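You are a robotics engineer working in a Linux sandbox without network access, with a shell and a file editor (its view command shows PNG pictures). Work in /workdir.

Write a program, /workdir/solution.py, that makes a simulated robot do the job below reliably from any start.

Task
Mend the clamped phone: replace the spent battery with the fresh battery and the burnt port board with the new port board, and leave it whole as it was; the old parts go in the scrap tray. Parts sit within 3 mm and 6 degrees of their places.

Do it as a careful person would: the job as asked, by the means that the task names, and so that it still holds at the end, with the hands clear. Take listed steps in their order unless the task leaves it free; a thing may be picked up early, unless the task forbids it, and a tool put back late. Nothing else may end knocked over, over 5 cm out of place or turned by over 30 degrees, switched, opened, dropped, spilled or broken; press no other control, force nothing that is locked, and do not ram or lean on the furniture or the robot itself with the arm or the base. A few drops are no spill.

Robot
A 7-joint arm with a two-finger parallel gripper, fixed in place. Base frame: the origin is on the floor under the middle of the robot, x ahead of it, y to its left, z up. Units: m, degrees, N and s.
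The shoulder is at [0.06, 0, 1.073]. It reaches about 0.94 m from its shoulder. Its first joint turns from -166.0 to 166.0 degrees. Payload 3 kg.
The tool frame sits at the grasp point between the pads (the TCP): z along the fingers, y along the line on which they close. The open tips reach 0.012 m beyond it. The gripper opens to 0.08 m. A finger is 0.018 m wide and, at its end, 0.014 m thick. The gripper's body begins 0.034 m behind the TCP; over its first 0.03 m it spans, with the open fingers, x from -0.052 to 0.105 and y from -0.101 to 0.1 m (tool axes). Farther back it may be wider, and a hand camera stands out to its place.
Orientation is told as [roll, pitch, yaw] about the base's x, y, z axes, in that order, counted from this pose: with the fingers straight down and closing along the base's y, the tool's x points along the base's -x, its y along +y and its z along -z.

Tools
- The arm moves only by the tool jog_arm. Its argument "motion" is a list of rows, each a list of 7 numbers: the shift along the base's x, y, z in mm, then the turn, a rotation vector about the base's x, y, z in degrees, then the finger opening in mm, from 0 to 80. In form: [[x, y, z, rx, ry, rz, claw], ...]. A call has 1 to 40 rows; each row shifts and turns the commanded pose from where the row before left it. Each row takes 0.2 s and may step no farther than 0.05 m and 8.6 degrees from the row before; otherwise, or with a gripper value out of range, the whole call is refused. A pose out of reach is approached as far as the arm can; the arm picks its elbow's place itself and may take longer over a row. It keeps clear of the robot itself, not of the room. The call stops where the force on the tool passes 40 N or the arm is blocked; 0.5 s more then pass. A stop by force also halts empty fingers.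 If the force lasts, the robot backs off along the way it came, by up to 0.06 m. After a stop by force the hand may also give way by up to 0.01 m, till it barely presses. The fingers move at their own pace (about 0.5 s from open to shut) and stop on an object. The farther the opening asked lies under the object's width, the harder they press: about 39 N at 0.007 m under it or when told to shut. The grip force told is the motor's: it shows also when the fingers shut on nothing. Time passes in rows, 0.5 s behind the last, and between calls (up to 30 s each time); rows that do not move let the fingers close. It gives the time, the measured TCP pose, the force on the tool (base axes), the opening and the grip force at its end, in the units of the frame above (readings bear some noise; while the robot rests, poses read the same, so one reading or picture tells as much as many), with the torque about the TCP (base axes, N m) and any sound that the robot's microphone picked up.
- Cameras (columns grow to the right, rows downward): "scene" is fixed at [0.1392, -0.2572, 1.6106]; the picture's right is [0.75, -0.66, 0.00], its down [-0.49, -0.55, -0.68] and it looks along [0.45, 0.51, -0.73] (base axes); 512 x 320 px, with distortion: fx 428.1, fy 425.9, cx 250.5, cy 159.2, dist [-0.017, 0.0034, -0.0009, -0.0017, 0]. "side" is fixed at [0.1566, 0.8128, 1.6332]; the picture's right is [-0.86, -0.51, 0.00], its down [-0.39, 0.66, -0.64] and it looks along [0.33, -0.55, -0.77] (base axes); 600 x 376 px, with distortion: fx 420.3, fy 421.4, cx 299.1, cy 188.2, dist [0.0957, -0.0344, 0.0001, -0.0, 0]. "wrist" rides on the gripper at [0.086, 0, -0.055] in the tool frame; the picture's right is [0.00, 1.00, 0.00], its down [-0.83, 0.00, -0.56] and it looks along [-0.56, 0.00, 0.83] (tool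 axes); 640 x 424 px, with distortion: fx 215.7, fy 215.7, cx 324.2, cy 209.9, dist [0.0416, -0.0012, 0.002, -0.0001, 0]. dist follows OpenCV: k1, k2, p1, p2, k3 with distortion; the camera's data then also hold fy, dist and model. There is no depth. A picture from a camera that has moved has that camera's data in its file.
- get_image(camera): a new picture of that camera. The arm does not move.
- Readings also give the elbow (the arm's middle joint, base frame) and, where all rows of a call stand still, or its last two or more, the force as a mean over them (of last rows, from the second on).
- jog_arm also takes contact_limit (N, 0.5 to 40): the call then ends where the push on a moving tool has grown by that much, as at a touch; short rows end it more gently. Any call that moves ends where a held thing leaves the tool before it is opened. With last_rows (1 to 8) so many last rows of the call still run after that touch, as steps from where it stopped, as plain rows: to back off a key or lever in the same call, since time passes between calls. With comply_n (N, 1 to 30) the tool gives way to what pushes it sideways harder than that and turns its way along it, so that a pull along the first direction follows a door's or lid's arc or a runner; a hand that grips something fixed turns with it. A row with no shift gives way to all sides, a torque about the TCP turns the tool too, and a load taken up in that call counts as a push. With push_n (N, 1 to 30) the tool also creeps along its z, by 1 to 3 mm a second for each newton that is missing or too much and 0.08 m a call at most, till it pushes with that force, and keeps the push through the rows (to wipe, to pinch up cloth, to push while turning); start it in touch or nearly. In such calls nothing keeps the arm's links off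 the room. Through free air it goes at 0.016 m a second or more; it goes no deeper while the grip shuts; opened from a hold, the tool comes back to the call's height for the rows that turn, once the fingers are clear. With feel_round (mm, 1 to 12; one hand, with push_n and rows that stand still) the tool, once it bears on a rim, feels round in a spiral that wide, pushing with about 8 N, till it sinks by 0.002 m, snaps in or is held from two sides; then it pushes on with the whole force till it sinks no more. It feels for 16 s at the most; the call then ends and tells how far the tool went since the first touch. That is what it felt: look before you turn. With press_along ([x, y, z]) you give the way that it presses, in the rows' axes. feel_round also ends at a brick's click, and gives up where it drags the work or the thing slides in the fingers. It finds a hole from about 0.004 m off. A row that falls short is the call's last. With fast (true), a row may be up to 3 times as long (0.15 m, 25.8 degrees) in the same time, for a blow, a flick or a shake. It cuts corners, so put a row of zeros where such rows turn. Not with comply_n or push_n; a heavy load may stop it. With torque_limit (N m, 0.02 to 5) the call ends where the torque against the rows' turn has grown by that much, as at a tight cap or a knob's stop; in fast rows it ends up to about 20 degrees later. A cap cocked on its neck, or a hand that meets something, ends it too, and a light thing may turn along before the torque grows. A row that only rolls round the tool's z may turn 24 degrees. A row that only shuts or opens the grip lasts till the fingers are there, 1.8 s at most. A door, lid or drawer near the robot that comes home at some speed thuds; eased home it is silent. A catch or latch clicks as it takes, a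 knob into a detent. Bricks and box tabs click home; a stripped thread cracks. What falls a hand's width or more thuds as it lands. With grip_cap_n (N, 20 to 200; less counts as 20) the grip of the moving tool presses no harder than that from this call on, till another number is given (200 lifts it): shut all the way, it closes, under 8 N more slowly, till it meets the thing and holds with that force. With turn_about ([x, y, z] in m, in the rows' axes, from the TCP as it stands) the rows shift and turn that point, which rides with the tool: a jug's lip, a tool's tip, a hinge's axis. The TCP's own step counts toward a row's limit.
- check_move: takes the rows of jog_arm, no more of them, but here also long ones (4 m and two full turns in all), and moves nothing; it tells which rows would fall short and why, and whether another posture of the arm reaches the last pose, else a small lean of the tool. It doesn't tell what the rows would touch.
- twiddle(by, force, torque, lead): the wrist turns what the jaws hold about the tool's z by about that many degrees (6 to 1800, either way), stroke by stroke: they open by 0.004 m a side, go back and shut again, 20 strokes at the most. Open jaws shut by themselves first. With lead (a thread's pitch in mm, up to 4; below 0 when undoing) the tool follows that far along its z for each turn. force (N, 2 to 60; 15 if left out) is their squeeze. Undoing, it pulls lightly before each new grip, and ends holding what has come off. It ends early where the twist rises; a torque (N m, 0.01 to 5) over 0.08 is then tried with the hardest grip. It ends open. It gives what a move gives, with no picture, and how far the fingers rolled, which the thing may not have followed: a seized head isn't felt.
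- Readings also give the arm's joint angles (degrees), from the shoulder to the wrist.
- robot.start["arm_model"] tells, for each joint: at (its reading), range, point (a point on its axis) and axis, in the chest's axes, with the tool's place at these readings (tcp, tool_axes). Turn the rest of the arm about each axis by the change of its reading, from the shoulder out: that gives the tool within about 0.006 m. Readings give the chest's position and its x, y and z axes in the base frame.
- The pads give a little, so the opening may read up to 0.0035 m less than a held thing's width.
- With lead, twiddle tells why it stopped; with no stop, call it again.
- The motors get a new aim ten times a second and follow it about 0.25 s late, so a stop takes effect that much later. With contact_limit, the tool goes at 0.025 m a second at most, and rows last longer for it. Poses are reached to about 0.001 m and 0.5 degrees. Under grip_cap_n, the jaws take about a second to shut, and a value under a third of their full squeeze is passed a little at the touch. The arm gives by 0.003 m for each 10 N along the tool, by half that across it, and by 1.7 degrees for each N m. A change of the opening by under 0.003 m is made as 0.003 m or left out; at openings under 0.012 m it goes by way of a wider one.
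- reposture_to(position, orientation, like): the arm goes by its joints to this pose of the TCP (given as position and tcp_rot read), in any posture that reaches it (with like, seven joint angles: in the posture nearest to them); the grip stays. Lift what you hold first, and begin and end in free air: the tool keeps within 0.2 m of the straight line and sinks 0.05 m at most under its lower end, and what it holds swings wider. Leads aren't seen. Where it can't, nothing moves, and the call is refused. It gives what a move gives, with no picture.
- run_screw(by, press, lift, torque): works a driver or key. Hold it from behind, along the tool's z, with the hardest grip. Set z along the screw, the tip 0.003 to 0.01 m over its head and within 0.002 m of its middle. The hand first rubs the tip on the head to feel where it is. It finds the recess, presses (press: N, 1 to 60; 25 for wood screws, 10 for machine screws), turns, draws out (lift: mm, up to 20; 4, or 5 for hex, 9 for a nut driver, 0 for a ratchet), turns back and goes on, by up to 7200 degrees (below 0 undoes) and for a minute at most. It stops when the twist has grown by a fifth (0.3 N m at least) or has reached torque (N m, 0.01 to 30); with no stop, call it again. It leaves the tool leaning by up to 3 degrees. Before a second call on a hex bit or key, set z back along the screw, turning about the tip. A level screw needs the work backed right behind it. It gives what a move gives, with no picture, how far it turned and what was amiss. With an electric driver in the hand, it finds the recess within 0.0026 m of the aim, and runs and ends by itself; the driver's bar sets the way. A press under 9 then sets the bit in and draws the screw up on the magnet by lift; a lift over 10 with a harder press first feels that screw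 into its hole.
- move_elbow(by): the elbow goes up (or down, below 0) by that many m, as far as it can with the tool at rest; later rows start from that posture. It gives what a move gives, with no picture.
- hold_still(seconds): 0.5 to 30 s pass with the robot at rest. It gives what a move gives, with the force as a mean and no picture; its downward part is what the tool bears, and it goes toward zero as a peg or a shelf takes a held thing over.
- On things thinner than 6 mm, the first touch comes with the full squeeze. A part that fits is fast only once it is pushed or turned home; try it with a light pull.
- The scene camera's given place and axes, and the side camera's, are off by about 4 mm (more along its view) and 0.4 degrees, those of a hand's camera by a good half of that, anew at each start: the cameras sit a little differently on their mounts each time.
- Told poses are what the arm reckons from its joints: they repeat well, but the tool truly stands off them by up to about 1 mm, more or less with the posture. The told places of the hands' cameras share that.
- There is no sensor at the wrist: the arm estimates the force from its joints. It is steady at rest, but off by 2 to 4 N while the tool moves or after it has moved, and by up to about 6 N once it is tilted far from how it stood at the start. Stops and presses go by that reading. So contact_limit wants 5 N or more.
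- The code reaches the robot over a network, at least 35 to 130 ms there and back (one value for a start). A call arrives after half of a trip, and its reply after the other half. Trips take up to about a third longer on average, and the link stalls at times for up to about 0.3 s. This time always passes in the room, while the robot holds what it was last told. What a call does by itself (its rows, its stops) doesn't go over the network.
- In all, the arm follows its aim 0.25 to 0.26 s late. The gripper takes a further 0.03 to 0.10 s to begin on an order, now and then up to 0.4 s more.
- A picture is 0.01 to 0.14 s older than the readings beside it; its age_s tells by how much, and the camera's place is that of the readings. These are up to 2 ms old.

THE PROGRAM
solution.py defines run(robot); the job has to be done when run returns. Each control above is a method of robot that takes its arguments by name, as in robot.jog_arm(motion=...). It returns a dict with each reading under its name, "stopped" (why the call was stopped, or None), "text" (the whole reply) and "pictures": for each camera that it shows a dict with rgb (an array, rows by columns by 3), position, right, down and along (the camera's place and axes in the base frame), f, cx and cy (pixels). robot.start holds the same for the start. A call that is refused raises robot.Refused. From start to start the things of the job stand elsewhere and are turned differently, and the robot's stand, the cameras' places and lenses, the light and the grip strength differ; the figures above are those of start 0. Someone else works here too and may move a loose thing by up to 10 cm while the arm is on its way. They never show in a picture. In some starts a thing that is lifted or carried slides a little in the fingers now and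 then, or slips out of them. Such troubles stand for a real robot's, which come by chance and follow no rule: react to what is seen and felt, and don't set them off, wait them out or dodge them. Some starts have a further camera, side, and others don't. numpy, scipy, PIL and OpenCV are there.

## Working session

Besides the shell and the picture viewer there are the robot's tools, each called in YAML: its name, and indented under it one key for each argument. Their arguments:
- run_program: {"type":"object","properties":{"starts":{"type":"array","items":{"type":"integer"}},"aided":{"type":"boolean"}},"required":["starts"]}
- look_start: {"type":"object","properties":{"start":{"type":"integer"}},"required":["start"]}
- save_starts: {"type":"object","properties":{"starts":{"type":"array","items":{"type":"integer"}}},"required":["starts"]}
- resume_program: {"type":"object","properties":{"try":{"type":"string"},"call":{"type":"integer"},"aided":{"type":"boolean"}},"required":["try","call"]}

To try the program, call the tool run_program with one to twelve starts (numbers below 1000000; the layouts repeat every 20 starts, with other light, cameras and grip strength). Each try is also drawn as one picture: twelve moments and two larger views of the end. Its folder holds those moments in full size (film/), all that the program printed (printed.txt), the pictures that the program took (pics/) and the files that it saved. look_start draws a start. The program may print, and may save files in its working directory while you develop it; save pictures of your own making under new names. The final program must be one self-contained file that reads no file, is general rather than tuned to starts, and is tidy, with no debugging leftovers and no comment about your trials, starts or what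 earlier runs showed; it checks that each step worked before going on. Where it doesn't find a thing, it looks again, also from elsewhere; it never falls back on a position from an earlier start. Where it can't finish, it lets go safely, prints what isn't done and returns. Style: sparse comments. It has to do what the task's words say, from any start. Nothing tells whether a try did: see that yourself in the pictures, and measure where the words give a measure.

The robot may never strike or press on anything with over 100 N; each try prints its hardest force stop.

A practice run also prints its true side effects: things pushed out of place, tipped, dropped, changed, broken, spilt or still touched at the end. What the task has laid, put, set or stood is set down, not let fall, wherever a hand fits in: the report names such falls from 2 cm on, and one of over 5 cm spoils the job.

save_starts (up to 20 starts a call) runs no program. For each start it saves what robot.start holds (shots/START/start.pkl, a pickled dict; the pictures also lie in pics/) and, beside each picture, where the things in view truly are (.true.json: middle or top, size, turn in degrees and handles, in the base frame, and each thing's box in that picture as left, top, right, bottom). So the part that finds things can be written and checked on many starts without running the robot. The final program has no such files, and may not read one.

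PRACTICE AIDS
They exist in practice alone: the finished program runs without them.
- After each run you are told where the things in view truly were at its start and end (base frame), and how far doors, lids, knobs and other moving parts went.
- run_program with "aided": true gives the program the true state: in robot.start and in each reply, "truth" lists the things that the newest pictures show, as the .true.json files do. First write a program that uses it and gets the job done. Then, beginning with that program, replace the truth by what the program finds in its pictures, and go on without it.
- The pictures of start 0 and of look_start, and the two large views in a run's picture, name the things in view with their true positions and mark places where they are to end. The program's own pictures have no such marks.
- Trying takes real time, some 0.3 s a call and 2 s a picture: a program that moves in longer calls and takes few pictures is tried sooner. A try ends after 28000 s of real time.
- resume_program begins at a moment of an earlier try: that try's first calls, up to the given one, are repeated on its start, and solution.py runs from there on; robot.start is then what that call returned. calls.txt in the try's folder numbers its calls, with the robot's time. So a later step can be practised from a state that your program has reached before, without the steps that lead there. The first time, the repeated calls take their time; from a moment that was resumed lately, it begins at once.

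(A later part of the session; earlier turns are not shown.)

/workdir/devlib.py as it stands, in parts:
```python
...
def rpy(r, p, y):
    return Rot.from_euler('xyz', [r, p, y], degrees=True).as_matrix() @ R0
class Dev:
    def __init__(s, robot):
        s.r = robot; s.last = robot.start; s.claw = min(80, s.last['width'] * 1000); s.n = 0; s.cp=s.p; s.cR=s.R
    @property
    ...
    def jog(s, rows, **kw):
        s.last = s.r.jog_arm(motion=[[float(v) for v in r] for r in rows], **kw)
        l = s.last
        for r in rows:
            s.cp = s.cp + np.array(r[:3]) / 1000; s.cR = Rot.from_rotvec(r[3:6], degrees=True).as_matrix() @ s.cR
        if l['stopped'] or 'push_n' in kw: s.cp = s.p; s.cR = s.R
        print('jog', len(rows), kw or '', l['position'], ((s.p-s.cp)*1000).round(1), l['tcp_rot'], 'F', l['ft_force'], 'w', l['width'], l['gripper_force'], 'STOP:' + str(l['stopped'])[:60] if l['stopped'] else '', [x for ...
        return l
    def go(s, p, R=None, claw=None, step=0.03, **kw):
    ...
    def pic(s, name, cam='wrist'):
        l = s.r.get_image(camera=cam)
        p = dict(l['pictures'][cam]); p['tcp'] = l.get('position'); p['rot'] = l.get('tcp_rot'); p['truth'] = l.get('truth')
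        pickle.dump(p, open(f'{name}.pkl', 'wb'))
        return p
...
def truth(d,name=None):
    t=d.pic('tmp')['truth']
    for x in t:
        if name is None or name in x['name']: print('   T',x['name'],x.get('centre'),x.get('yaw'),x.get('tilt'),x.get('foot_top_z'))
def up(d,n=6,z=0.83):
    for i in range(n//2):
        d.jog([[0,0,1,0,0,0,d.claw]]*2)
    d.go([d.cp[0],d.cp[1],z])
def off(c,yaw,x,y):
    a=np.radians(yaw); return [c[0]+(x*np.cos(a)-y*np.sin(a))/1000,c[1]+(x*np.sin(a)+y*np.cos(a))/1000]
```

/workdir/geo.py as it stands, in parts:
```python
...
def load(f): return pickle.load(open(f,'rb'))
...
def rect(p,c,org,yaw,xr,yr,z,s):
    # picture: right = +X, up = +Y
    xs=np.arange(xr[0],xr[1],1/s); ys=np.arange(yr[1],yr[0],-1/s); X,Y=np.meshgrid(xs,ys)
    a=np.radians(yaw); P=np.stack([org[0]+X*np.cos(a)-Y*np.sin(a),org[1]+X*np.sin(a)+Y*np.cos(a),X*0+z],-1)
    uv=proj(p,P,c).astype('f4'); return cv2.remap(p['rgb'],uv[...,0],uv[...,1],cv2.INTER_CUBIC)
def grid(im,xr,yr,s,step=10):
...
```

View /workdir/tmp/a.png

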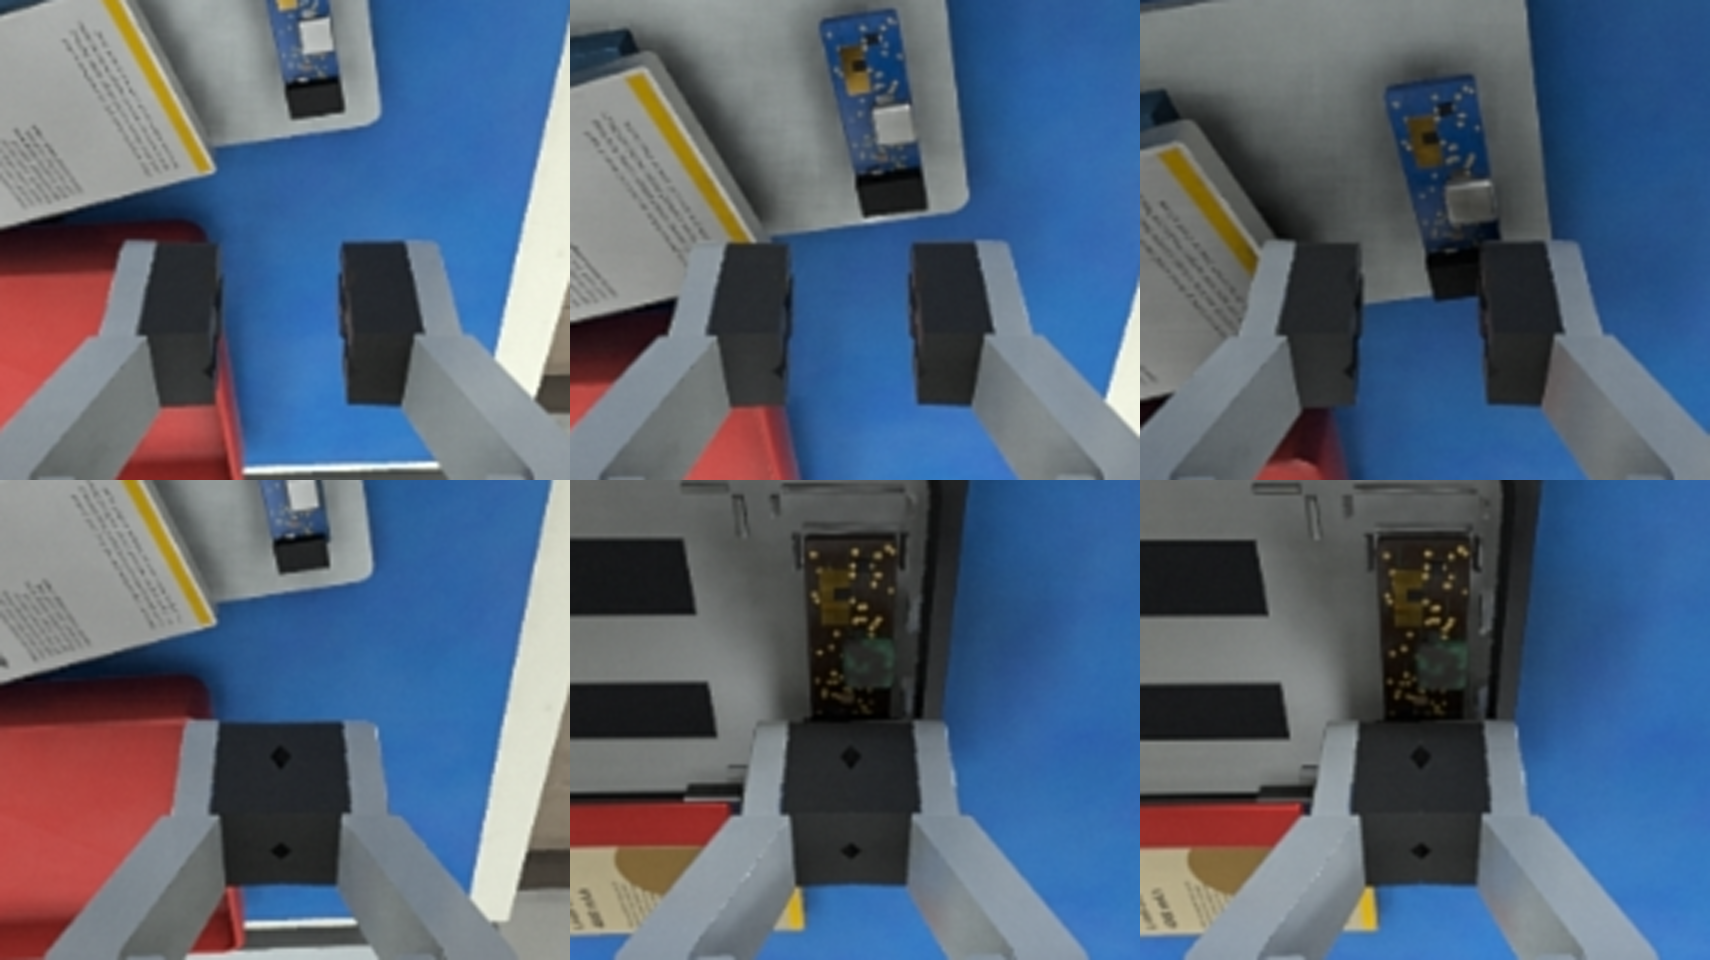

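View /workdir/runs/012_start0/film.png

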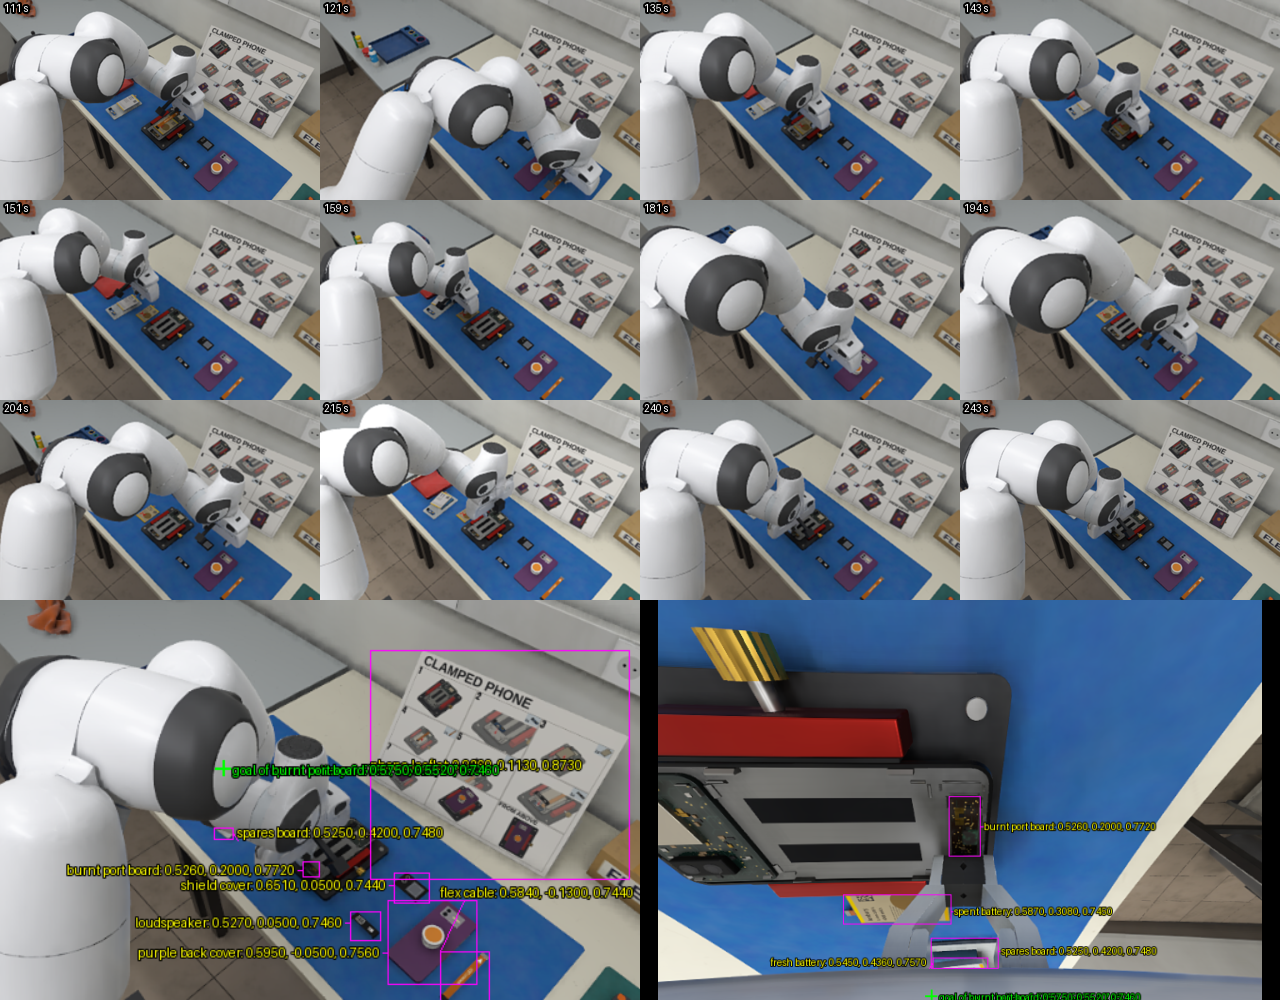

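```bash
cd /workdir; paste runs/011_start0/calls.txt runs/012_start0/calls.txt | sed -n '88,150p' | awk '{print $1,$2,$4,"|",$6,$8}' | tr '\n' ';'; ls runs/012_start0 runs/012_start0/film
```

```text
88 110.0 get_image | 110.0 get_image;89 110.1 get_image | 110.1 get_image;90 111.2 jog_arm | 111.2 jog_arm;91 111.3 get_image | 111.3 get_image;92 111.4 get_image | 111.4 get_image;93 114.2 jog_arm | 114.2 jog_arm;94 115.2 jog_arm | 115.2 jog_arm;95 116.1 jog_arm | 116.1 jog_arm;96 120.7 jog_arm | 120.7 jog_arm;97 120.8 get_image | 120.8 get_image;98 121.9 jog_arm | 121.9 jog_arm;99 122.0 get_image | 122.0 get_image;100 123.2 jog_arm | 123.2 jog_arm;101 126.2 jog_arm | 126.2 jog_arm;102 127.8 jog_arm | 127.8 jog_arm;103 128.0 get_image | 128.0 get_image;104 129.4 jog_arm | 129.4 jog_arm;105 129.5 get_image | 129.5 get_image;106 132.0 jog_arm | 132.0 jog_arm;107 132.2 get_image | 132.2 get_image;108 133.9 jog_arm | 133.9 jog_arm;109 134.8 jog_arm | 134.8 jog_arm;110 135.6 jog_arm | 135.6 jog_arm;111 140.6 jog_arm | 140.6 jog_arm;112 141.4 jog_arm | 141.4 jog_arm;113 142.6 jog_arm | 142.6 jog_arm;114 142.8 get_image | 142.8 get_image;115 143.8 jog_arm | 143.8 jog_arm;116 144.8 jog_arm | 144.8 jog_arm;117 145.9 jog_arm | 145.9 jog_arm;118 146.9 jog_arm | 146.9 jog_arm;119 147.9 jog_arm | 147.9 jog_arm;120 149.0 jog_arm | 149.0 jog_arm;121 149.1 get_image | 149.1 get_image;122 149.2 get_image | 149.2 get_image;123 152.2 jog_arm | 151.2 jog_arm;124 153.2 jog_arm | 152.2 jog_arm;125 154.1 jog_arm | 153.1 jog_arm;126 158.7 jog_arm | 158.0 jog_arm;127 160.0 jog_arm | 159.2 jog_arm;128 160.1 get_image | 159.3 get_image;129 161.3 jog_arm | 160.5 jog_arm;130 164.3 jog_arm | 163.5 jog_arm;131 165.1 jog_arm | 164.3 jog_arm;132 165.9 jog_arm | 165.2 jog_arm;133 170.9 jog_arm | 171.4 jog_arm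;134 171.7 jog_arm | 172.2 jog_arm;135 172.9 jog_arm | 174.8 jog_arm;136 173.0 get_image | 174.9 get_image;137 174.2 jog_arm | 175.9 jog_arm;138 175.2 jog_arm | 176.9 jog_arm;139 176.2 jog_arm | 177.9 jog_arm;140 177.2 jog_arm | 179.0 jog_arm;141 178.2 jog_arm | 180.0 jog_arm;142 179.4 jog_arm | 181.0 jog_arm;143 179.5 get_image | 181.1 get_image;144 179.7 get_image | 181.2 get_image;145 183.5 jog_arm | 184.5 jog_arm;146 184.5 jog_arm | 185.5 jog_arm;147 185.3 jog_arm | 186.5 jog_arm;148 190.1 jog_arm | 187.8 jog_arm;149 191.2 jog_arm | 189.0 jog_arm;150 191.3 get_image | 189.1 get_image;runs/012_start0:
calls.txt
film
film.png
n0.pkl
n1.pkl
n2.pkl
n3.pkl
n4.pkl
n5.pkl
pics
printed.txt
solution.py
tmp.pkl

runs/012_start0/film:
00_111s.png
01_121s.png
02_135s.png
03_143s.png
04_151s.png
05_159s.png
06_181s.png
07_194s.png
08_204s.png
09_215s.png
10_240s.png
11_243s.png
```

```bash
cd /workdir; python3 - <<'E'
s=open('/workdir/devlib.py').read()
a=s.index("        print('jog'"); b=s.index("        return l",a)
s=s[:a]+"""        h=[x for x in l['text'].split('\\n') if 'heard' in x.lower()]
        if h or l['stopped'] or s.v: print((s.p*1000).round(1), ((s.p-s.cp)*1000).round(1), l['tcp_rot'], 'F', l['ft_force'], 'w', round(l['width']*1000,1), l['gripper_force'], str(l['stopped'] or '')[11:50], *h)
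"""+s[b:]
s=s.replace("s.n = 0;","s.n = 0; s.v=0;")
open('/workdir/devlib.py','w').write(s)
E
cat > body.py <<'E'
Z=0.797
def mv(d,p,R,z=Z,claw=None):
    if d.cp[2]<z-0.001: d.go([d.cp[0],d.cp[1],z])
    d.go([p[0],p[1],z],R,claw=claw)
def down(d,z0,z1):
    d.go([d.cp[0],d.cp[1],z0],step=0.01)
    d.jog([[0,0,-0.5,0,0,0,d.claw]]*int((z0-z1)/0.0005),contact_limit=5)
def shut(d,cap): d.claw=0; d.v=1; d.jog([[0,0,0,0,0,0,0]]*2,grip_cap_n=cap); d.v=0
def opn(d,w): d.claw=w; d.jog([[0,0,0,0,0,0,w]])
def push(d,n):
    d.v=1
    for i in range(n): d.jog([[0,0,-1,0,0,0,d.claw]])
    d.v=0
def run(robot):
    d = Dev(robot); d.claw=0
    R=rpy(0,0,0); Q=rpy(0,0,90)
    mv(d,[0.637,-0.13],R,0.815); down(d,0.76,0.75); opn(d,20)
    mv(d,[0.584,0.2],R,0.815,62); down(d,0.786,0.778); d.jog([[0,0,0.7,0,0,0,62]]); shut(d,200); up(d,6,Z); truth(d,'spent')
    mv(d,[0.575,0.535],R); down(d,0.765,0.755); opn(d,62)
    mv(d,[0.526,0.216],R,0.8,19); mv(d,[0.526,0.216],Q,0.8);down(d,0.79,0.778); d.jog([[0,0,0.7,0,0,0,19]]); shut(d,200); d.pic('p0'); up(d,6,Z); d.pic('p1'); truth(d,'burnt')
    mv(d,[0.56,0.59],R); down(d,0.765,0.755); opn(d,19)
    p=off([0.474,0.408],-3,0,16); mv(d,p,rpy(0,0,87)); d.pic('n0')
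    d.go([*p,0.7675],step=0.005,contact_limit=5); shut(d,200); up(d,2,Z); d.pic('n1'); truth(d,'new')
    mv(d,[0.526,0.216],Q); d.go([0.526,0.216,0.786],step=0.004); truth(d,'new'); d.pic('n2')
    push(d,9); truth(d,'new'); d.pic('n3')
E
cat devlib.py body.py > solution.py
```

```text
(no output)
```

resume_program:
  try: "runs/010_start0"
  call: 92
  aided: true

```text
start 0: the program ran to its end; ended at 192 s after 61 calls; force stops 0; side effects: fx port is still touched; picture: runs/013_start0/film.png
truly, at the start (base frame, m): new port board middle [0.474, 0.408, 0.757], turned -93.0 degrees; fresh battery middle [0.558, 0.404, 0.757], turned -93.0 degrees; purple back cover middle [0.595, 0.2, 0.784], turned -90.0 degrees; scrap top [0.575, 0.552, 0.746], turned 0.0 degrees
truly, at the end (base frame, m): new port board middle [0.527, 0.2, 0.773], turned -91.0 degrees; fresh battery middle [0.558, 0.404, 0.757], turned -93.0 degrees; flex cable middle [0.583, -0.13, 0.744], turned -90.0 degrees; shield cover middle [0.651, 0.05, 0.744], turned -90.0 degrees; loudspeaker middle [0.527, 0.05, 0.746], turned -90.0 degrees; purple back cover middle [0.595, -0.05, 0.756], turned -90.0 degrees; spent battery middle [0.579, 0.536, 0.749], turned -90.0 degrees; burnt port board middle [0.544, 0.591, 0.749], turned -179.0 degrees; scrap top [0.575, 0.552, 0.746], turned 0.0 degrees; spares board middle [0.531, 0.405, 0.748], turned -93.0 degrees; scrap tray middle [0.575, 0.552, 0.752], turned 0.0 degrees; phone leaflet middle [0.926, 0.113, 0.873], turned -82.0 degrees
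[ 636.7 -129.7  755.7] [0. 0. 0.] [0.2, 0.0, -0.1] F [-0.4, 0.2, 1.1] w 13.3 17.6 row 9: the force on the tool changed by
[584.6 200.6 782.2] [0. 0. 0.] [0.1, 0.0, 0.3] F [0.1, 0.0, 1.2] w 62.2 0.1 row 9: the force on the tool changed by
[584.3 199.9 782.9] [-0.3 -0.7  0. ] [-0.1, 0.3, 0.2] F [0.1, 0.9, 0.0] w 54.7 38.8 
[584.5 200.6 786.8] [-0.1  0.  -0.1] [-0.1, 0.2, 0.2] F [-1.3, 0.4, -0.5] w 54.7 39.1  heard: pop
   T spent battery [0.589, 0.201, 0.786] -90.0 0 [0.783, 0.788]
[574.8 535.3 759.8] [0. 0. 0.] [-0.1, 0.2, 0.2] F [-0.3, -0.1, 0.3] w 54.7 38.9 row 16: the force on the tool changed b
[526.2 216.1 783.5] [0. 0. 0.] [0.0, 0.0, 89.5] F [-1.5, 0.5, 0.5] w 19.0 0.0 row 15: the force on the tool changed b
[526.1 216.6 785. ] [-0.1  0.5  0.8] [-0.1, 0.1, 89.5] F [-2.4, 0.4, 2.9] w 11.9 39.1  heard: pop
   T burnt port board [0.526, 0.2, 0.785] -90.0 1 [0.782, 0.788]
[559.9 590.7 761.2] [0. 0. 0.] [0.0, 0.0, 0.2] F [-1.6, 1.2, 1.0] w 11.9 38.9 row 12: the force on the tool changed b
[475.9 424.4 767.9] [1.1 0.4 0.4] [-0.2, -0.1, 86.9] F [-0.9, -0.3, 0.7] w 11.9 39.0 
   T new port board [0.475, 0.408, 0.786] -94.0 0 [0.783, 0.789]
   T new port board [0.527, 0.201, 0.775] -90.0 0 [0.772, 0.778]
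[526.3 216.1 784.9] [ 0.3  0.1 -0.1] [0.1, -0.1, 90.0] F [-3.1, 1.0, 0.6] w 11.9 38.9 
[526.5 216.2 784.2] [0.5 0.2 0.2] [0.0, -0.1, 90.0] F [-2.3, 1.1, 0.9] w 11.9 39.1 
[526.5 216.4 784. ] [0.5 0.4 1. ] [0.0, 0.0, 90.0] F [-2.9, 0.2, 3.1] w 11.9 39.2 
[526.6 216.4 784. ] [0.6 0.4 2. ] [0.0, 0.0, 89.9] F [-3.3, -0.1, 5.2] w 11.9 39.0 
[526.6 216.4 783.9] [0.6 0.4 2.9] [0.0, 0.0, 89.9] F [-3.9, -0.2, 7.4] w 11.9 38.8 
[526.7 216.4 783.9] [0.7 0.4 3.9] [0.0, 0.0, 89.9] F [-5.2, -0.7, 10.7] w 11.9 38.7 
[526.7 216.5 783.9] [0.7 0.5 4.9] [0.1, 0.1, 89.9] F [-5.7, -0.9, 13.1] w 11.9 39.4 
[526.7 216.5 783.9] [0.7 0.5 5.9] [0.1, 0.1, 89.9] F [-6.3, -1.3, 15.2] w 11.9 39.0 
[526.7 216.5 783.9] [0.7 0.5 6.9] [0.1, 0.1, 89.9] F [-7.3, -1.8, 17.7] w 11.9 39.2 
   T new port board [0.527, 0.2, 0.773] -91.0 0 [0.77, 0.776]
```

```bash
cd /workdir; tail -2 runs/013_start0/calls.txt; python3 - <<'E'
s=open('/workdir/body.py').read()
a=s.index('def run(')
open('/workdir/devlib.py','a').write(s[:a])
E
cat > body.py <<'E'
def run(robot):
    d = Dev(robot); d.claw=0; d.v=1
    d.jog([[0,0,1,0,0,0,0]])
    l=d.jog([[0,0,0,0,0,0,0]]*5,push_n=12,feel_round=2); print(l['text']); truth(d,'new'); d.pic('a')
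    opn(d,19); truth(d,'new')
E
cat devlib.py body.py > solution.py
```

```text
152 192.3 s get_image
153 192.4 s get_image
```

resume_program:
  try: "runs/013_start0"
  call: 143
  aided: true

```text
start 0: the program ran to its end; ended at 191 s after 6 calls; force stops 0; side effects: none; picture: runs/014_start0/film.png
truly, at the start (base frame, m): new port board middle [0.474, 0.408, 0.757], turned -93.0 degrees; fresh battery middle [0.558, 0.404, 0.757], turned -93.0 degrees; purple back cover middle [0.595, 0.2, 0.784], turned -90.0 degrees; scrap top [0.575, 0.552, 0.746], turned 0.0 degrees
truly, at the end (base frame, m): new port board middle [0.526, 0.2, 0.773], turned -84.0 degrees; fresh battery middle [0.558, 0.404, 0.757], turned -93.0 degrees; flex cable middle [0.583, -0.13, 0.744], turned -90.0 degrees; shield cover middle [0.651, 0.05, 0.744], turned -90.0 degrees; loudspeaker middle [0.527, 0.05, 0.746], turned -90.0 degrees; purple back cover middle [0.595, -0.05, 0.756], turned -90.0 degrees; spent battery middle [0.579, 0.536, 0.749], turned -90.0 degrees; burnt port board middle [0.543, 0.591, 0.749], turned -180.0 degrees; scrap top [0.575, 0.552, 0.746], turned 0.0 degrees; spares board middle [0.531, 0.405, 0.748], turned -93.0 degrees; scrap tray middle [0.575, 0.552, 0.752], turned 0.0 degrees; phone leaflet middle [0.926, 0.113, 0.873], turned -82.0 degrees
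[526.4 216.4 786. ] [ 0.  0. -1.] [0.0, -0.2, 90.1] F [-2.1, 0.3, 0.9] w 11.9 39.1 
[524.6 216.1 784.3] [0. 0. 0.] [-0.8, -0.3, 90.0] F [2.3, 1.3, 0.6] w 11.9 39.5 row 5: it sank and bears again, or is h
time_s: 190.0
position: [0.5246, 0.2161, 0.7843]
tcp_rot: [-0.8, -0.3, 90.0]
ft_force: [2.3, 1.3, 0.6]
mean force: [-2.22, -0.21, 7.92]
torque: [-0.14, -0.06, 0.08]
width: 0.0119
gripper_force: 39.5
joint angles: [24.2, 25.7, 0.6, 134.1, -0.9, 19.3, -64.4]
elbow: [0.252, 0.088, 1.3218]
joints allow a turn about the tool's z of: [230.0, -190.0]
the tool went since the first touch: [-0.0018, -0.0002, 0.0006]
chest position: [-0.0002, 0.0002, 1.073]
chest axes: [[1.0, 0.0, 0.0], [0.0, 1.0, 0.0], [0.0, 0.0, 1.0]]
stopped in row 5: it sank and bears again, or is held from two sides; the commanded pose is now the measured one
   T new port board [0.525, 0.2, 0.773] -90.0 1 [0.77, 0.776]
[524.1 215.8 783.7] [-0.5 -0.3 -0.6] [-0.8, -0.3, 90.0] F [-0.5, 1.4, 1.0] w 18.7 0.0 
   T new port board [0.526, 0.2, 0.773] -84.0 0 [0.77, 0.776]
```

```bash
cd /workdir; cat > r1.py <<'E'
from geo import *
v=np.load('c0.npy'); c=v[:6]; org=v[6:8]
s=11; xr=(-84,-44); yr=(-40,40)
ims=[grid(rect(load(f'runs/011_start0/{n}.pkl'),c,org,0,xr,yr,769,s),xr,yr,s,5) for n in ['v1','v3','v5','v6']]
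im=np.hstack(ims); im=(255*(im/255)**0.8).astype('u1')
cv2.imwrite('tmp/a.png',im)
E
python3 r1.py
```

```text
(no output)
```

View /workdir/tmp/a.png

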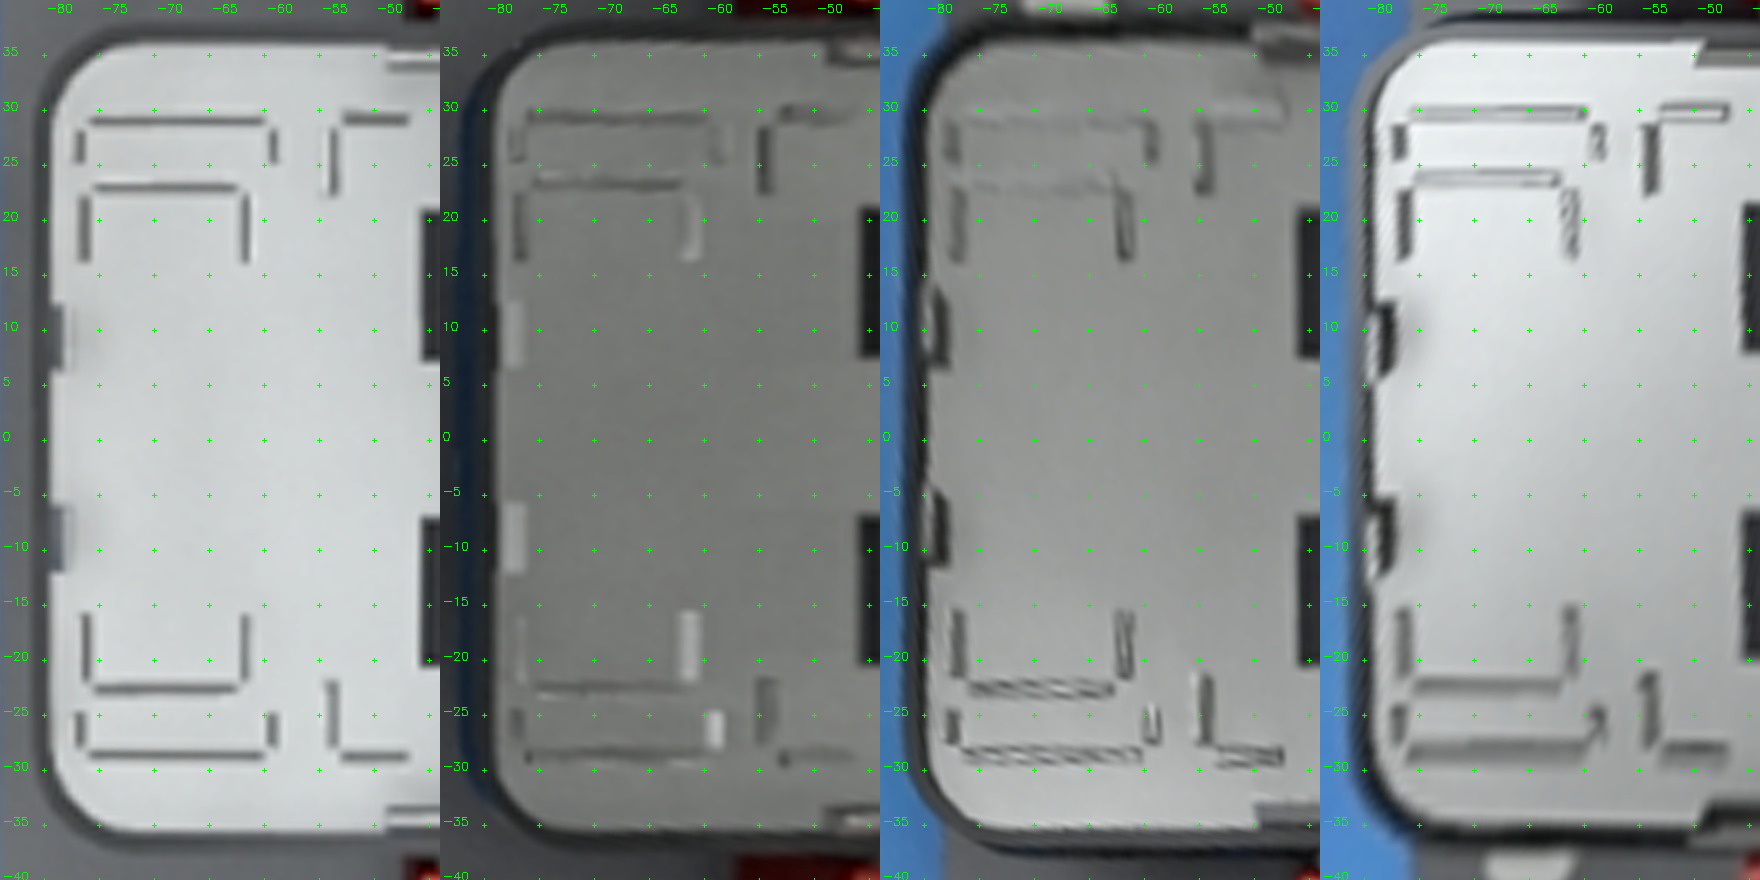

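```bash
cd /workdir; cat > body.py <<'E'
def fine(d,p):
    for i in range(3):
        e=(np.array(p)-d.p[:2])*1000
        if np.abs(e).max()<0.25: break
        d.jog([[*e,0,0,0,0,d.claw]])
def run(robot):
    d = Dev(robot); d.claw=0
    R=rpy(0,0,0); Q=rpy(0,0,90)
    mv(d,[0.637,-0.13],R,0.815); down(d,0.76,0.75); opn(d,20)
    mv(d,[0.584,0.2],R,0.815,62); down(d,0.786,0.778); d.jog([[0,0,0.7,0,0,0,62]]); shut(d,200); up(d,6,Z); truth(d,'spent')
    mv(d,[0.575,0.535],R); down(d,0.765,0.755); opn(d,62)
    mv(d,[0.526,0.222],R,0.8,19); mv(d,[0.526,0.222],Q,0.8);down(d,0.79,0.778); d.jog([[0,0,0.7,0,0,0,19]]); shut(d,200); d.pic('p0'); up(d,6,Z); d.pic('p1'); truth(d,'burnt')
    mv(d,[0.56,0.59],R); down(d,0.765,0.755); opn(d,19)
    p=off([0.474,0.408],-3,0,22); mv(d,p,rpy(0,0,87)); d.pic('n0')
    d.go([*p,0.768],step=0.005,contact_limit=5); fine(d,p); shut(d,200); up(d,2,Z); d.pic('n1'); truth(d,'new')
    mv(d,[0.526,0.222],Q); d.go([0.526,0.222,0.787],step=0.004); fine(d,[0.526,0.222]); truth(d,'new'); d.pic('n2')
    push(d,9); truth(d,'new'); d.pic('n3'); d.jog([[0,0,4,0,0,0,0]]); opn(d,19)
    p=off([0.558,0.404],-3,-5,0); mv(d,p,rpy(0,0,-3),claw=62); d.pic('b0')
    d.go([*p,0.768],step=0.005,contact_limit=5); fine(d,p); shut(d,200); up(d,2,Z); d.pic('b1'); truth(d,'fresh')
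    mv(d,[0.584,0.2],R); d.go([0.584,0.2,0.787],step=0.004); fine(d,[0.584,0.2]); truth(d,'fresh'); d.pic('b2')
    push(d,10); truth(d,'fresh'); d.pic('b3'); d.jog([[0,0,5,0,0,0,0]]); opn(d,62)
    p=[0.6365,-0.13]; mv(d,p,R,0.815,claw=20); d.pic('f0')
    d.go([*p,0.7565],step=0.01,contact_limit=5); fine(d,p); shut(d,20); up(d,2,0.805); d.pic('f1'); truth(d,'flex')
    mv(d,[0.637,0.188],R,0.805); d.go([0.637,0.188,0.789],step=0.004); fine(d,[0.637,0.188]); truth(d,'flex'); d.pic('f2')
    push(d,8); truth(d,'flex'); d.pic('f3'); d.jog([[0,0,3,0,0,0,0]]); opn(d,17)
    for name,x0,x1,zg in [('shield',0.651,0.65,0.7555),('loud',0.527,0.527,0.757)]:
        p=[x0,0.05]; mv(d,p,R,claw=62); d.pic(name+'0')
        d.go([*p,zg],step=0.01,contact_limit=5); fine(d,p); shut(d,200); up(d,2,Z); d.pic(name+'1'); truth(d,name)
        mv(d,[x1,0.2],R); d.go([x1,0.2,0.788],step=0.004); fine(d,[x1,0.2]); truth(d,name); d.pic(name+'2')
        push(d,9); truth(d,name); d.pic(name+'3'); d.jog([[0,0,4,0,0,0,0]]); opn(d,62)
    p=[0.595,-0.05]; mv(d,p,R,claw=60); d.pic('c0')
    d.go([*p,0.764],step=0.01,contact_limit=5); fine(d,p); shut(d,200); up(d,2,0.806); d.pic('c1'); truth(d,'purple')
    mv(d,[0.595,0.2],R,0.806); d.go([0.595,0.2,0.797],step=0.004); fine(d,[0.595,0.2]); truth(d,'purple'); d.pic('c2')
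    push(d,14); truth(d,'purple'); d.pic('c3'); d.jog([[0,0,8,0,0,0,0]]); opn(d,62); mv(d,[0.595,0.2],R,0.85)
E
cat devlib.py body.py > solution.py
```

```text
(no output)
```

resume_program:
  try: "runs/010_start0"
  call: 92
  aided: true

```text
start 0: the program ran to its end; ended at 332 s after 223 calls; force stops 0; side effects: none; picture: runs/015_start0/film.png
truly, at the start (base frame, m): new port board middle [0.474, 0.408, 0.757], turned -93.0 degrees; fresh battery middle [0.558, 0.404, 0.757], turned -93.0 degrees; purple back cover middle [0.595, 0.2, 0.784], turned -90.0 degrees; scrap top [0.575, 0.552, 0.746], turned 0.0 degrees
truly, at the end (base frame, m): new port board middle [0.526, 0.2, 0.772], turned -90.0 degrees; fresh battery middle [0.589, 0.201, 0.773], turned -87.0 degrees; flex cable middle [0.584, -0.13, 0.744], turned -90.0 degrees; shield cover middle [0.65, 0.2, 0.774], turned -90.0 degrees; loudspeaker middle [0.527, 0.2, 0.773], turned -90.0 degrees; purple back cover middle [0.595, 0.2, 0.784], turned -90.0 degrees; spent battery middle [0.58, 0.53, 0.749], turned -91.0 degrees; burnt port board middle [0.54, 0.59, 0.749], turned 180.0 degrees; scrap top [0.575, 0.552, 0.746], turned 0.0 degrees; spares board middle [0.531, 0.405, 0.748], turned -93.0 degrees; phone leaflet middle [0.926, 0.113, 0.873], turned -82.0 degrees; scrap tray middle [0.575, 0.552, 0.752], turned 0.0 degrees
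526.6  49.4 757.2] [ 0.2 -0.3  0.2] [0.1, 0.1, 0.1] F [-0.9, 0.6, -1.0] w 55.1 39.2 
   T loudspeaker [0.527, 0.049, 0.785] -90.0 0 [0.782, 0.789]
   T loudspeaker [0.527, 0.2, 0.776] -90.0 0 [0.773, 0.78]
[527. 200. 787.] [0.7 0.7 0. ] [0.1, 0.1, 0.1] F [-1.4, 0.9, 0.3] w 55.1 39.0 
[527.1 199.9 785.9] [ 0.8  0.6 -0.1] [0.1, 0.1, 0.1] F [-1.7, 0.2, 0.6] w 55.1 38.9 
[527.1 199.9 785.6] [0.8 0.6 0.6] [0.1, 0.1, 0.1] F [-1.6, -0.3, -0.1] w 55.1 39.7 
[527.1 200.  785.5] [0.8 0.7 1.5] [0.1, 0.1, 0.1] F [-1.8, -0.5, 2.8] w 55.1 38.8 
[527.2 200.  785.4] [0.9 0.7 2.4] [0.1, 0.1, 0.1] F [-2.6, -0.7, 5.2] w 55.1 39.2 
[527.2 200.  785.4] [0.9 0.7 3.4] [0.1, 0.0, 0.1] F [-2.0, 0.3, 6.9] w 55.1 39.3 
[527.5 200.2 785.4] [1.2 0.9 4.4] [0.1, 0.1, 0.1] F [-4.0, -1.0, 9.9] w 55.1 38.8 
[526.6 199.8 784.2] [0.3 0.5 4.2] [0.1, 0.1, 0.2] F [-3.7, -0.3, 9.9] w 55.1 39.0  heard: snap
[526.6 199.8 784.2] [0.3 0.5 5.2] [0.1, 0.1, 0.1] F [-4.4, -1.6, 12.8] w 55.1 38.7 
   T loudspeaker [0.527, 0.2, 0.773] -90.0 0 [0.769, 0.776]
[595.  -50.  764.4] [0.  0.  0.4] [0.0, 0.1, 0.1] F [-1.4, 0.5, 4.1] w 35.4 38.2 
   T purple back cover [0.595, -0.049, 0.797] -90.0 0 [0.783, 0.811]
   T purple back cover [0.596, 0.199, 0.788] -90.0 0 [0.774, 0.802]
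[595.4 199.5 795.4] [ 0.3  0.5 -0.6] [0.0, 0.1, 0.2] F [-0.6, 1.2, 0.0] w 36.7 39.4 
[595.3 199.4 794.3] [ 0.2  0.4 -0.7] [0.0, 0.1, 0.1] F [-0.3, 1.2, 0.1] w 36.7 38.8 
[595.4 199.5 794. ] [0.3 0.5 0. ] [0.0, 0.1, 0.1] F [-1.2, 1.0, -0.2] w 36.7 39.0 
[595.4 199.6 793.8] [0.3 0.6 0.8] [0.0, 0.1, 0.2] F [-1.2, 0.8, 2.3] w 36.7 39.5 
[595.5 199.6 793.8] [0.4 0.6 1.8] [0.0, 0.1, 0.2] F [-2.0, 0.5, 4.8] w 36.7 39.0 
[595.6 199.8 793.9] [0.5 0.8 2.9] [0.0, 0.1, 0.2] F [-2.7, 0.3, 7.1] w 36.7 38.9 
[595.7 199.9 793.9] [0.6 0.9 3.9] [0.0, 0.1, 0.1] F [-3.7, 0.0, 9.5] w 36.7 38.7 
[595.6 199.8 793.9] [0.5 0.8 4.9] [0.1, 0.0, 0.2] F [-2.9, 1.0, 10.5] w 36.7 39.3 
[595.8 199.9 793.8] [0.7 0.9 5.8] [0.1, 0.0, 0.1] F [-5.4, -0.6, 13.8] w 36.7 38.7 
[595.7 199.8 793.7] [0.6 0.8 6.7] [0.2, -0.1, 0.2] F [-4.9, 0.4, 15.0] w 36.7 39.0 
[594.9 199.8 792.8] [-0.2  0.8  6.8] [0.0, 0.0, 0.2] F [-6.2, -0.3, 17.2] w 36.7 39.4  heard: snap
[594.9 199.8 792.8] [-0.2  0.8  7.8] [0.0, 0.0, 0.2] F [-7.3, -2.0, 19.4] w 36.7 38.7 
[594.9 199.8 792.8] [-0.2  0.8  8.8] [0.0, 0.0, 0.2] F [-8.1, -2.5, 21.7] w 36.7 39.3 
[594.9 199.8 792.8] [-0.2  0.8  9.8] [0.0, 0.0, 0.2] F [-9.0, -2.7, 24.0] w 36.7 38.3 
   T purple back cover [0.595, 0.2, 0.784] -90.0 0 [0.77, 0.798]
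```

```bash
cd /workdir; cat runs/015_start0/printed.txt | cut -c1-120 | head -75
```

```text
[ 637.  -129.   755.7] [0. 0. 0.] [0.2, 0.0, -0.1] F [-0.5, -0.4, 0.1] w 13.3 17.6 row 10: the force on the tool changed
[584.5 199.4 782.2] [0. 0. 0.] [0.0, 0.0, 0.4] F [-0.3, 0.2, 1.1] w 62.2 0.1 row 12: the force on the tool changed b
[584.5 199.9 782.5] [ 0.   0.5 -0.4] [0.0, -0.1, 0.3] F [1.5, 2.1, -0.2] w 54.7 38.7 
[584.1 199.5 784.5] [-0.4  0.1 -0.4] [0.0, -0.1, 0.3] F [0.9, 1.9, -1.5] w 54.7 39.1  heard: pop
   T spent battery [0.589, 0.2, 0.786] -90.0 0 [0.784, 0.789]
[574.4 535.  797.4] [0. 0. 0.] [0.1, 0.1, -0.2] F [0.5, -0.4, -0.2] w 0.0 28.1 row 12: the held thing left the tool; t
[574.1 535.4 763.3] [0. 0. 0.] [0.1, 0.1, -0.2] F [-1.0, -0.1, 1.5] w 0.0 28.1 row 9: the force on the tool changed by
[525.5 221.6 782.5] [0. 0. 0.] [0.0, 0.0, 90.0] F [-0.8, 0.7, 1.0] w 19.0 0.1 row 17: the force on the tool changed b
[525.9 221.8 784.1] [0.4 0.2 0.9] [-0.1, 0.1, 90.0] F [-0.4, 0.6, 1.4] w 11.9 38.8  heard: pop
   T burnt port board [0.526, 0.2, 0.786] -90.0 0 [0.783, 0.789]
[561.2 589.9 759.8] [0. 0. 0.] [-0.1, -0.1, -0.1] F [-0.4, -0.7, 1.0] w 11.6 39.0 row 17: the force on the tool changed 
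[474.7 430.2 768. ] [-0.6  0.   0. ] [0.1, 0.1, 87.1] F [0.8, 0.6, -0.2] w 11.6 38.9 
   T new port board [0.475, 0.408, 0.786] -93.0 0 [0.784, 0.789]
   T new port board [0.526, 0.2, 0.776] -90.0 0 [0.774, 0.779]
[525.9 222.  786.6] [-0.1 -0.   0.6] [0.3, 0.1, 90.2] F [-1.0, -0.1, -0.1] w 11.6 39.0 
[526.  222.1 785.5] [-0.   0.1  0.5] [0.3, 0.1, 90.2] F [-1.2, -0.3, -0.1] w 11.6 38.8 
[525.9 221.9 784.4] [-0.1 -0.1  0.4] [0.3, 0.1, 90.2] F [-0.9, -0.5, -0.3] w 11.6 38.7 
[526.1 222.1 784. ] [0.1 0.1 1. ] [0.3, 0.2, 90.2] F [-1.8, -0.7, 3.0] w 11.6 39.9 
[526.2 222.1 784. ] [0.2 0.1 2. ] [0.2, 0.2, 90.1] F [-2.2, -1.2, 4.5] w 11.6 39.1 
[526.5 222.4 783.8] [0.5 0.4 2.8] [0.2, 0.3, 90.1] F [-3.1, -1.6, 6.9] w 11.9 39.4 
[526.5 222.4 783.7] [0.5 0.4 3.7] [0.3, 0.3, 90.1] F [-3.1, -1.7, 7.1] w 11.9 39.1 
[525.9 222.  782.8] [-0.1 -0.   3.8] [0.2, 0.2, 90.1] F [-4.4, -2.2, 10.2] w 11.9 39.5  heard: snap
[525.9 222.  782.8] [-0.1 -0.   4.8] [0.2, 0.2, 90.1] F [-5.1, -2.3, 12.4] w 11.9 38.8 
   T new port board [0.526, 0.2, 0.772] -90.0 1 [0.769, 0.775]
[552.9 403.9 768.1] [-0.1 -0.4  0.1] [0.1, 0.1, -2.9] F [-1.2, -0.2, -0.1] w 54.7 38.9 
   T fresh battery [0.557, 0.403, 0.786] -93.0 0 [0.783, 0.788]
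   T fresh battery [0.589, 0.2, 0.776] -90.0 0 [0.773, 0.779]
[583.8 200.2 786.7] [-0.6  0.   0.7] [0.3, 0.2, 0.3] F [-0.3, 0.7, -0.2] w 54.7 39.5 
[584.  200.3 785.4] [-0.4  0.1  0.4] [0.3, 0.2, 0.3] F [-0.2, 0.7, 0.3] w 54.7 39.3 
[584.  200.2 784.7] [-0.4  0.   0.7] [0.3, 0.2, 0.3] F [0.1, 1.2, -0.7] w 54.7 39.5 
[584.1 200.2 784.5] [-0.3  0.   1.5] [0.2, 0.2, 0.3] F [-0.1, 1.1, 2.4] w 54.7 39.5 
[584.  200.  784.5] [-0.4 -0.2  2.5] [0.3, 0.1, 0.3] F [0.5, 1.9, 4.1] w 54.7 38.6 
[584.4 200.1 784.5] [ 0.  -0.1  3.5] [0.3, 0.1, 0.3] F [-0.9, 0.8, 6.3] w 54.7 38.8 
[584.4 200.  784.4] [ 0.  -0.2  4.4] [0.3, 0.1, 0.3] F [-0.8, 1.7, 8.1] w 54.7 38.9 
[584.5 199.9 784.4] [ 0.1 -0.3  5.4] [0.3, 0.0, 0.3] F [-1.7, 1.4, 10.5] w 54.7 39.0 
[584.5 199.9 784.4] [ 0.1 -0.3  6.4] [0.3, 0.0, 0.3] F [-2.7, 1.2, 12.8] w 54.7 39.2 
[584.8 199.9 784.4] [ 0.4 -0.3  7.4] [0.3, 0.0, 0.3] F [-3.6, 0.8, 15.1] w 54.7 39.0 
   T fresh battery [0.59, 0.2, 0.773] -90.0 0 [0.77, 0.775]
[ 637.  -130.1  756.4] [-0.5 -0.1 -0.1] [0.2, 0.2, -0.1] F [-1.1, -0.6, 0.9] w 13.3 17.7 
[ 636.3 -130.1  757.9] [0. 0. 0.] [0.2, 0.2, 0.3] F [-0.1, -1.1, -2.2] w 0.0 30.4 row 2: the held thing left the tool; t
   T flex cable [0.584, -0.13, 0.744] -90.0 0 [0.742, 0.746]
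   T flex carton [0.985, -0.24, 0.78] -95.0 0 [0.74, 0.82]
   T flex cable [0.584, -0.13, 0.744] -90.0 0 [0.742, 0.746]
[636.8 188.4 788. ] [ 0.2 -0.1  0. ] [0.1, 0.1, 0.1] F [-0.4, 0.0, 0.7] w 0.0 30.3 
[636.8 188.3 786.8] [ 0.2 -0.2 -0.2] [0.1, 0.1, 0.1] F [-0.7, 0.5, 1.2] w 0.0 29.8 
[636.8 188.  786. ] [ 0.2 -0.5  0. ] [0.1, 0.1, 0.1] F [-0.9, 0.7, 1.1] w 0.0 30.4 
[636.8 188.3 784.9] [ 0.2 -0.2 -0.1] [0.1, 0.1, 0.1] F [-1.1, 1.0, 1.3] w 0.0 30.7 
[636.8 188.3 784.4] [ 0.2 -0.2  0.4] [0.1, 0.1, 0.1] F [-1.6, 1.0, 2.4] w 0.0 30.6 
[636.8 188.3 784.4] [ 0.2 -0.2  1.4] [0.1, 0.1, 0.1] F [-1.7, 0.9, 3.8] w 0.0 30.6 
[636.9 188.1 784.4] [ 0.3 -0.4  2.4] [0.0, 0.1, 0.1] F [-2.4, 0.7, 5.7] w 0.0 30.4 
[636.9 188.1 784.4] [ 0.3 -0.4  3.4] [0.0, 0.2, 0.1] F [-3.5, 0.6, 8.2] w 0.0 30.4 
   T flex cable [0.584, -0.13, 0.744] -90.0 0 [0.742, 0.746]
[651.1  48.6 755.8] [ 0.4 -0.8  0.3] [0.1, 0.1, 0.1] F [-1.2, 1.1, -0.5] w 55.1 39.3 
   T shield cover [0.651, 0.049, 0.786] -90.0 0 [0.783, 0.788]
   T shield cover [0.65, 0.2, 0.777] -90.0 0 [0.774, 0.779]
[650.1 199.8 786.6] [ 0.6 -0.3 -0.4] [0.1, 0.1, 0.1] F [-0.3, -1.1, 0.3] w 55.1 38.6 
[650.4 200.1 786.1] [ 0.9 -0.   0.1] [0.1, 0.1, 0.1] F [-1.0, -0.7, 3.3] w 55.1 39.6 
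[650.4 200.1 786.1] [ 0.9 -0.   1.1] [0.1, 0.1, 0.1] F [-0.3, -0.5, 2.5] w 55.1 39.2 
[650.7 200.2 786.1] [1.2 0.1 2.1] [0.1, 0.1, 0.1] F [-0.7, -0.5, 4.5] w 55.1 38.7 
[650.8 200.1 786. ] [ 1.3 -0.   3. ] [0.1, 0.0, 0.1] F [-0.1, 0.2, 6.1] w 55.1 38.4 
[650.9 199.9 786.1] [ 1.4 -0.2  4.1] [0.2, 0.0, 0.1] F [-0.7, -0.1, 7.8] w 55.1 38.8 
[650.4 200.1 785. ] [ 0.9 -0.   4. ] [0.1, 0.1, 0.1] F [-0.8, -0.3, 8.1] w 55.1 39.2  heard: snap
[650.4 200.1 785. ] [ 0.9 -0.   5. ] [0.1, 0.1, 0.1] F [-4.7, -1.3, 11.4] w 55.1 38.9 
[650.4 200.1 785. ] [ 0.9 -0.   6. ] [0.1, 0.1, 0.1] F [-5.6, -1.7, 13.6] w 55.1 39.2 
   T shield cover [0.65, 0.2, 0.774] -90.0 0 [0.771, 0.776]
[526.6  49.4 757.2] [ 0.2 -0.3  0.2] [0.1, 0.1, 0.1] F [-0.9, 0.6, -1.0] w 55.1 39.2 
   T loudspeaker [0.527, 0.049, 0.785] -90.0 0 [0.782, 0.789]
   T loudspeaker [0.527, 0.2, 0.776] -90.0 0 [0.773, 0.78]
[527. 200. 787.] [0.7 0.7 0. ] [0.1, 0.1, 0.1] F [-1.4, 0.9, 0.3] w 55.1 39.0 
[527.1 199.9 785.9] [ 0.8  0.6 -0.1] [0.1, 0.1, 0.1] F [-1.7, 0.2, 0.6] w 55.1 38.9 
[527.1 199.9 785.6] [0.8 0.6 0.6] [0.1, 0.1, 0.1] F [-1.6, -0.3, -0.1] w 55.1 39.7 
[527.1 200.  785.5] [0.8 0.7 1.5] [0.1, 0.1, 0.1] F [-1.8, -0.5, 2.8] w 55.1 38.8 
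[527.2 200.  785.4] [0.9 0.7 2.4] [0.1, 0.1, 0.1] F [-2.6, -0.7, 5.2] w 55.1 39.2 
[527.2 200.  785.4] [0.9 0.7 3.4] [0.1, 0.0, 0.1] F [-2.0, 0.3, 6.9] w 55.1 39.3 
[527.5 200.2 785.4] [1.2 0.9 4.4] [0.1, 0.1, 0.1] F [-4.0, -1.0, 9.9] w 55.1 38.8 
```

```bash
cd /workdir; python3 - <<'E'
s=open('/workdir/body.py').read()
a=s.index('def run(')
open('/workdir/devlib.py','a').write(s[:a]+'''
def heard(l): return ' '.join(x for x in l['text'].split('\\n') if x.startswith('heard'))
def press(d,fmax,step=1.5):
    p0=d.p.copy(); f0=np.array(d.last['ft_force']); r=d.p[:2]-[0.06,0]; r/=np.linalg.norm(r); n=0; f=0
    while f<fmax and n<20:
        l=d.jog([[*(-r*0.13*step*(f>1.5)),-step,0,0,0,d.claw]]); n+=1
        if 'snap' in heard(l): return True,n,f,(d.p-p0)*1000
        f=l['ft_force'][2]-f0[2]
    return False,n,f,(d.p-p0)*1000
def relax(d):
    d.jog([[*((d.p-d.cp)*1000),0,0,0,d.claw]])
''')
E
cat > body.py <<'E'
def run(robot):
    d = Dev(robot); d.claw=62; R=rpy(0,0,0)
    c=np.array([0.65,0.2])
    for dx,dy,dw in [(0,0,0),(0.8,0,0),(-0.8,0,0),(0,0.8,0),(0,-0.8,0),(0,0,1.5),(1.3,0,0),(0,1.3,0),(-1.3,0,0),(0,0,3),(0,-1.8,0),(-1.8,0,0),(0,0,5),(2.4,0,0)]:
        mv(d,c,R,0.8,62); d.go([*c,0.784],step=0.01); fine(d,c); d.claw=0; d.jog([[0,0,0,0,0,0,0]]*2); g=d.p[:2].copy(); w0=d.last['tcp_rot'][2]
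        d.jog([[0,0,2,0,0,0,0]]*4)
        t=g+np.array([dx,dy])/1000
        d.go([*t,0.787],rpy(0,0,dw)); fine(d,t)
        o=((d.p[:2]-g)*1000).round(1),round(d.last['tcp_rot'][2]-w0,1)
        ok,n,f,dp=press(d,28); relax(d)
        print('RES',o,ok,n,round(f,1),dp.round(1),d.p[2])
        if not ok:
            d.go([*d.cp[:2],0.788]); d.go([*g,0.787],R); fine(d,g); r=press(d,28); relax(d); print('RES   back',r)
            if not r[0]: break
        opn(d,62)
E
cat devlib.py body.py > solution.py
```

```text
(no output)
```

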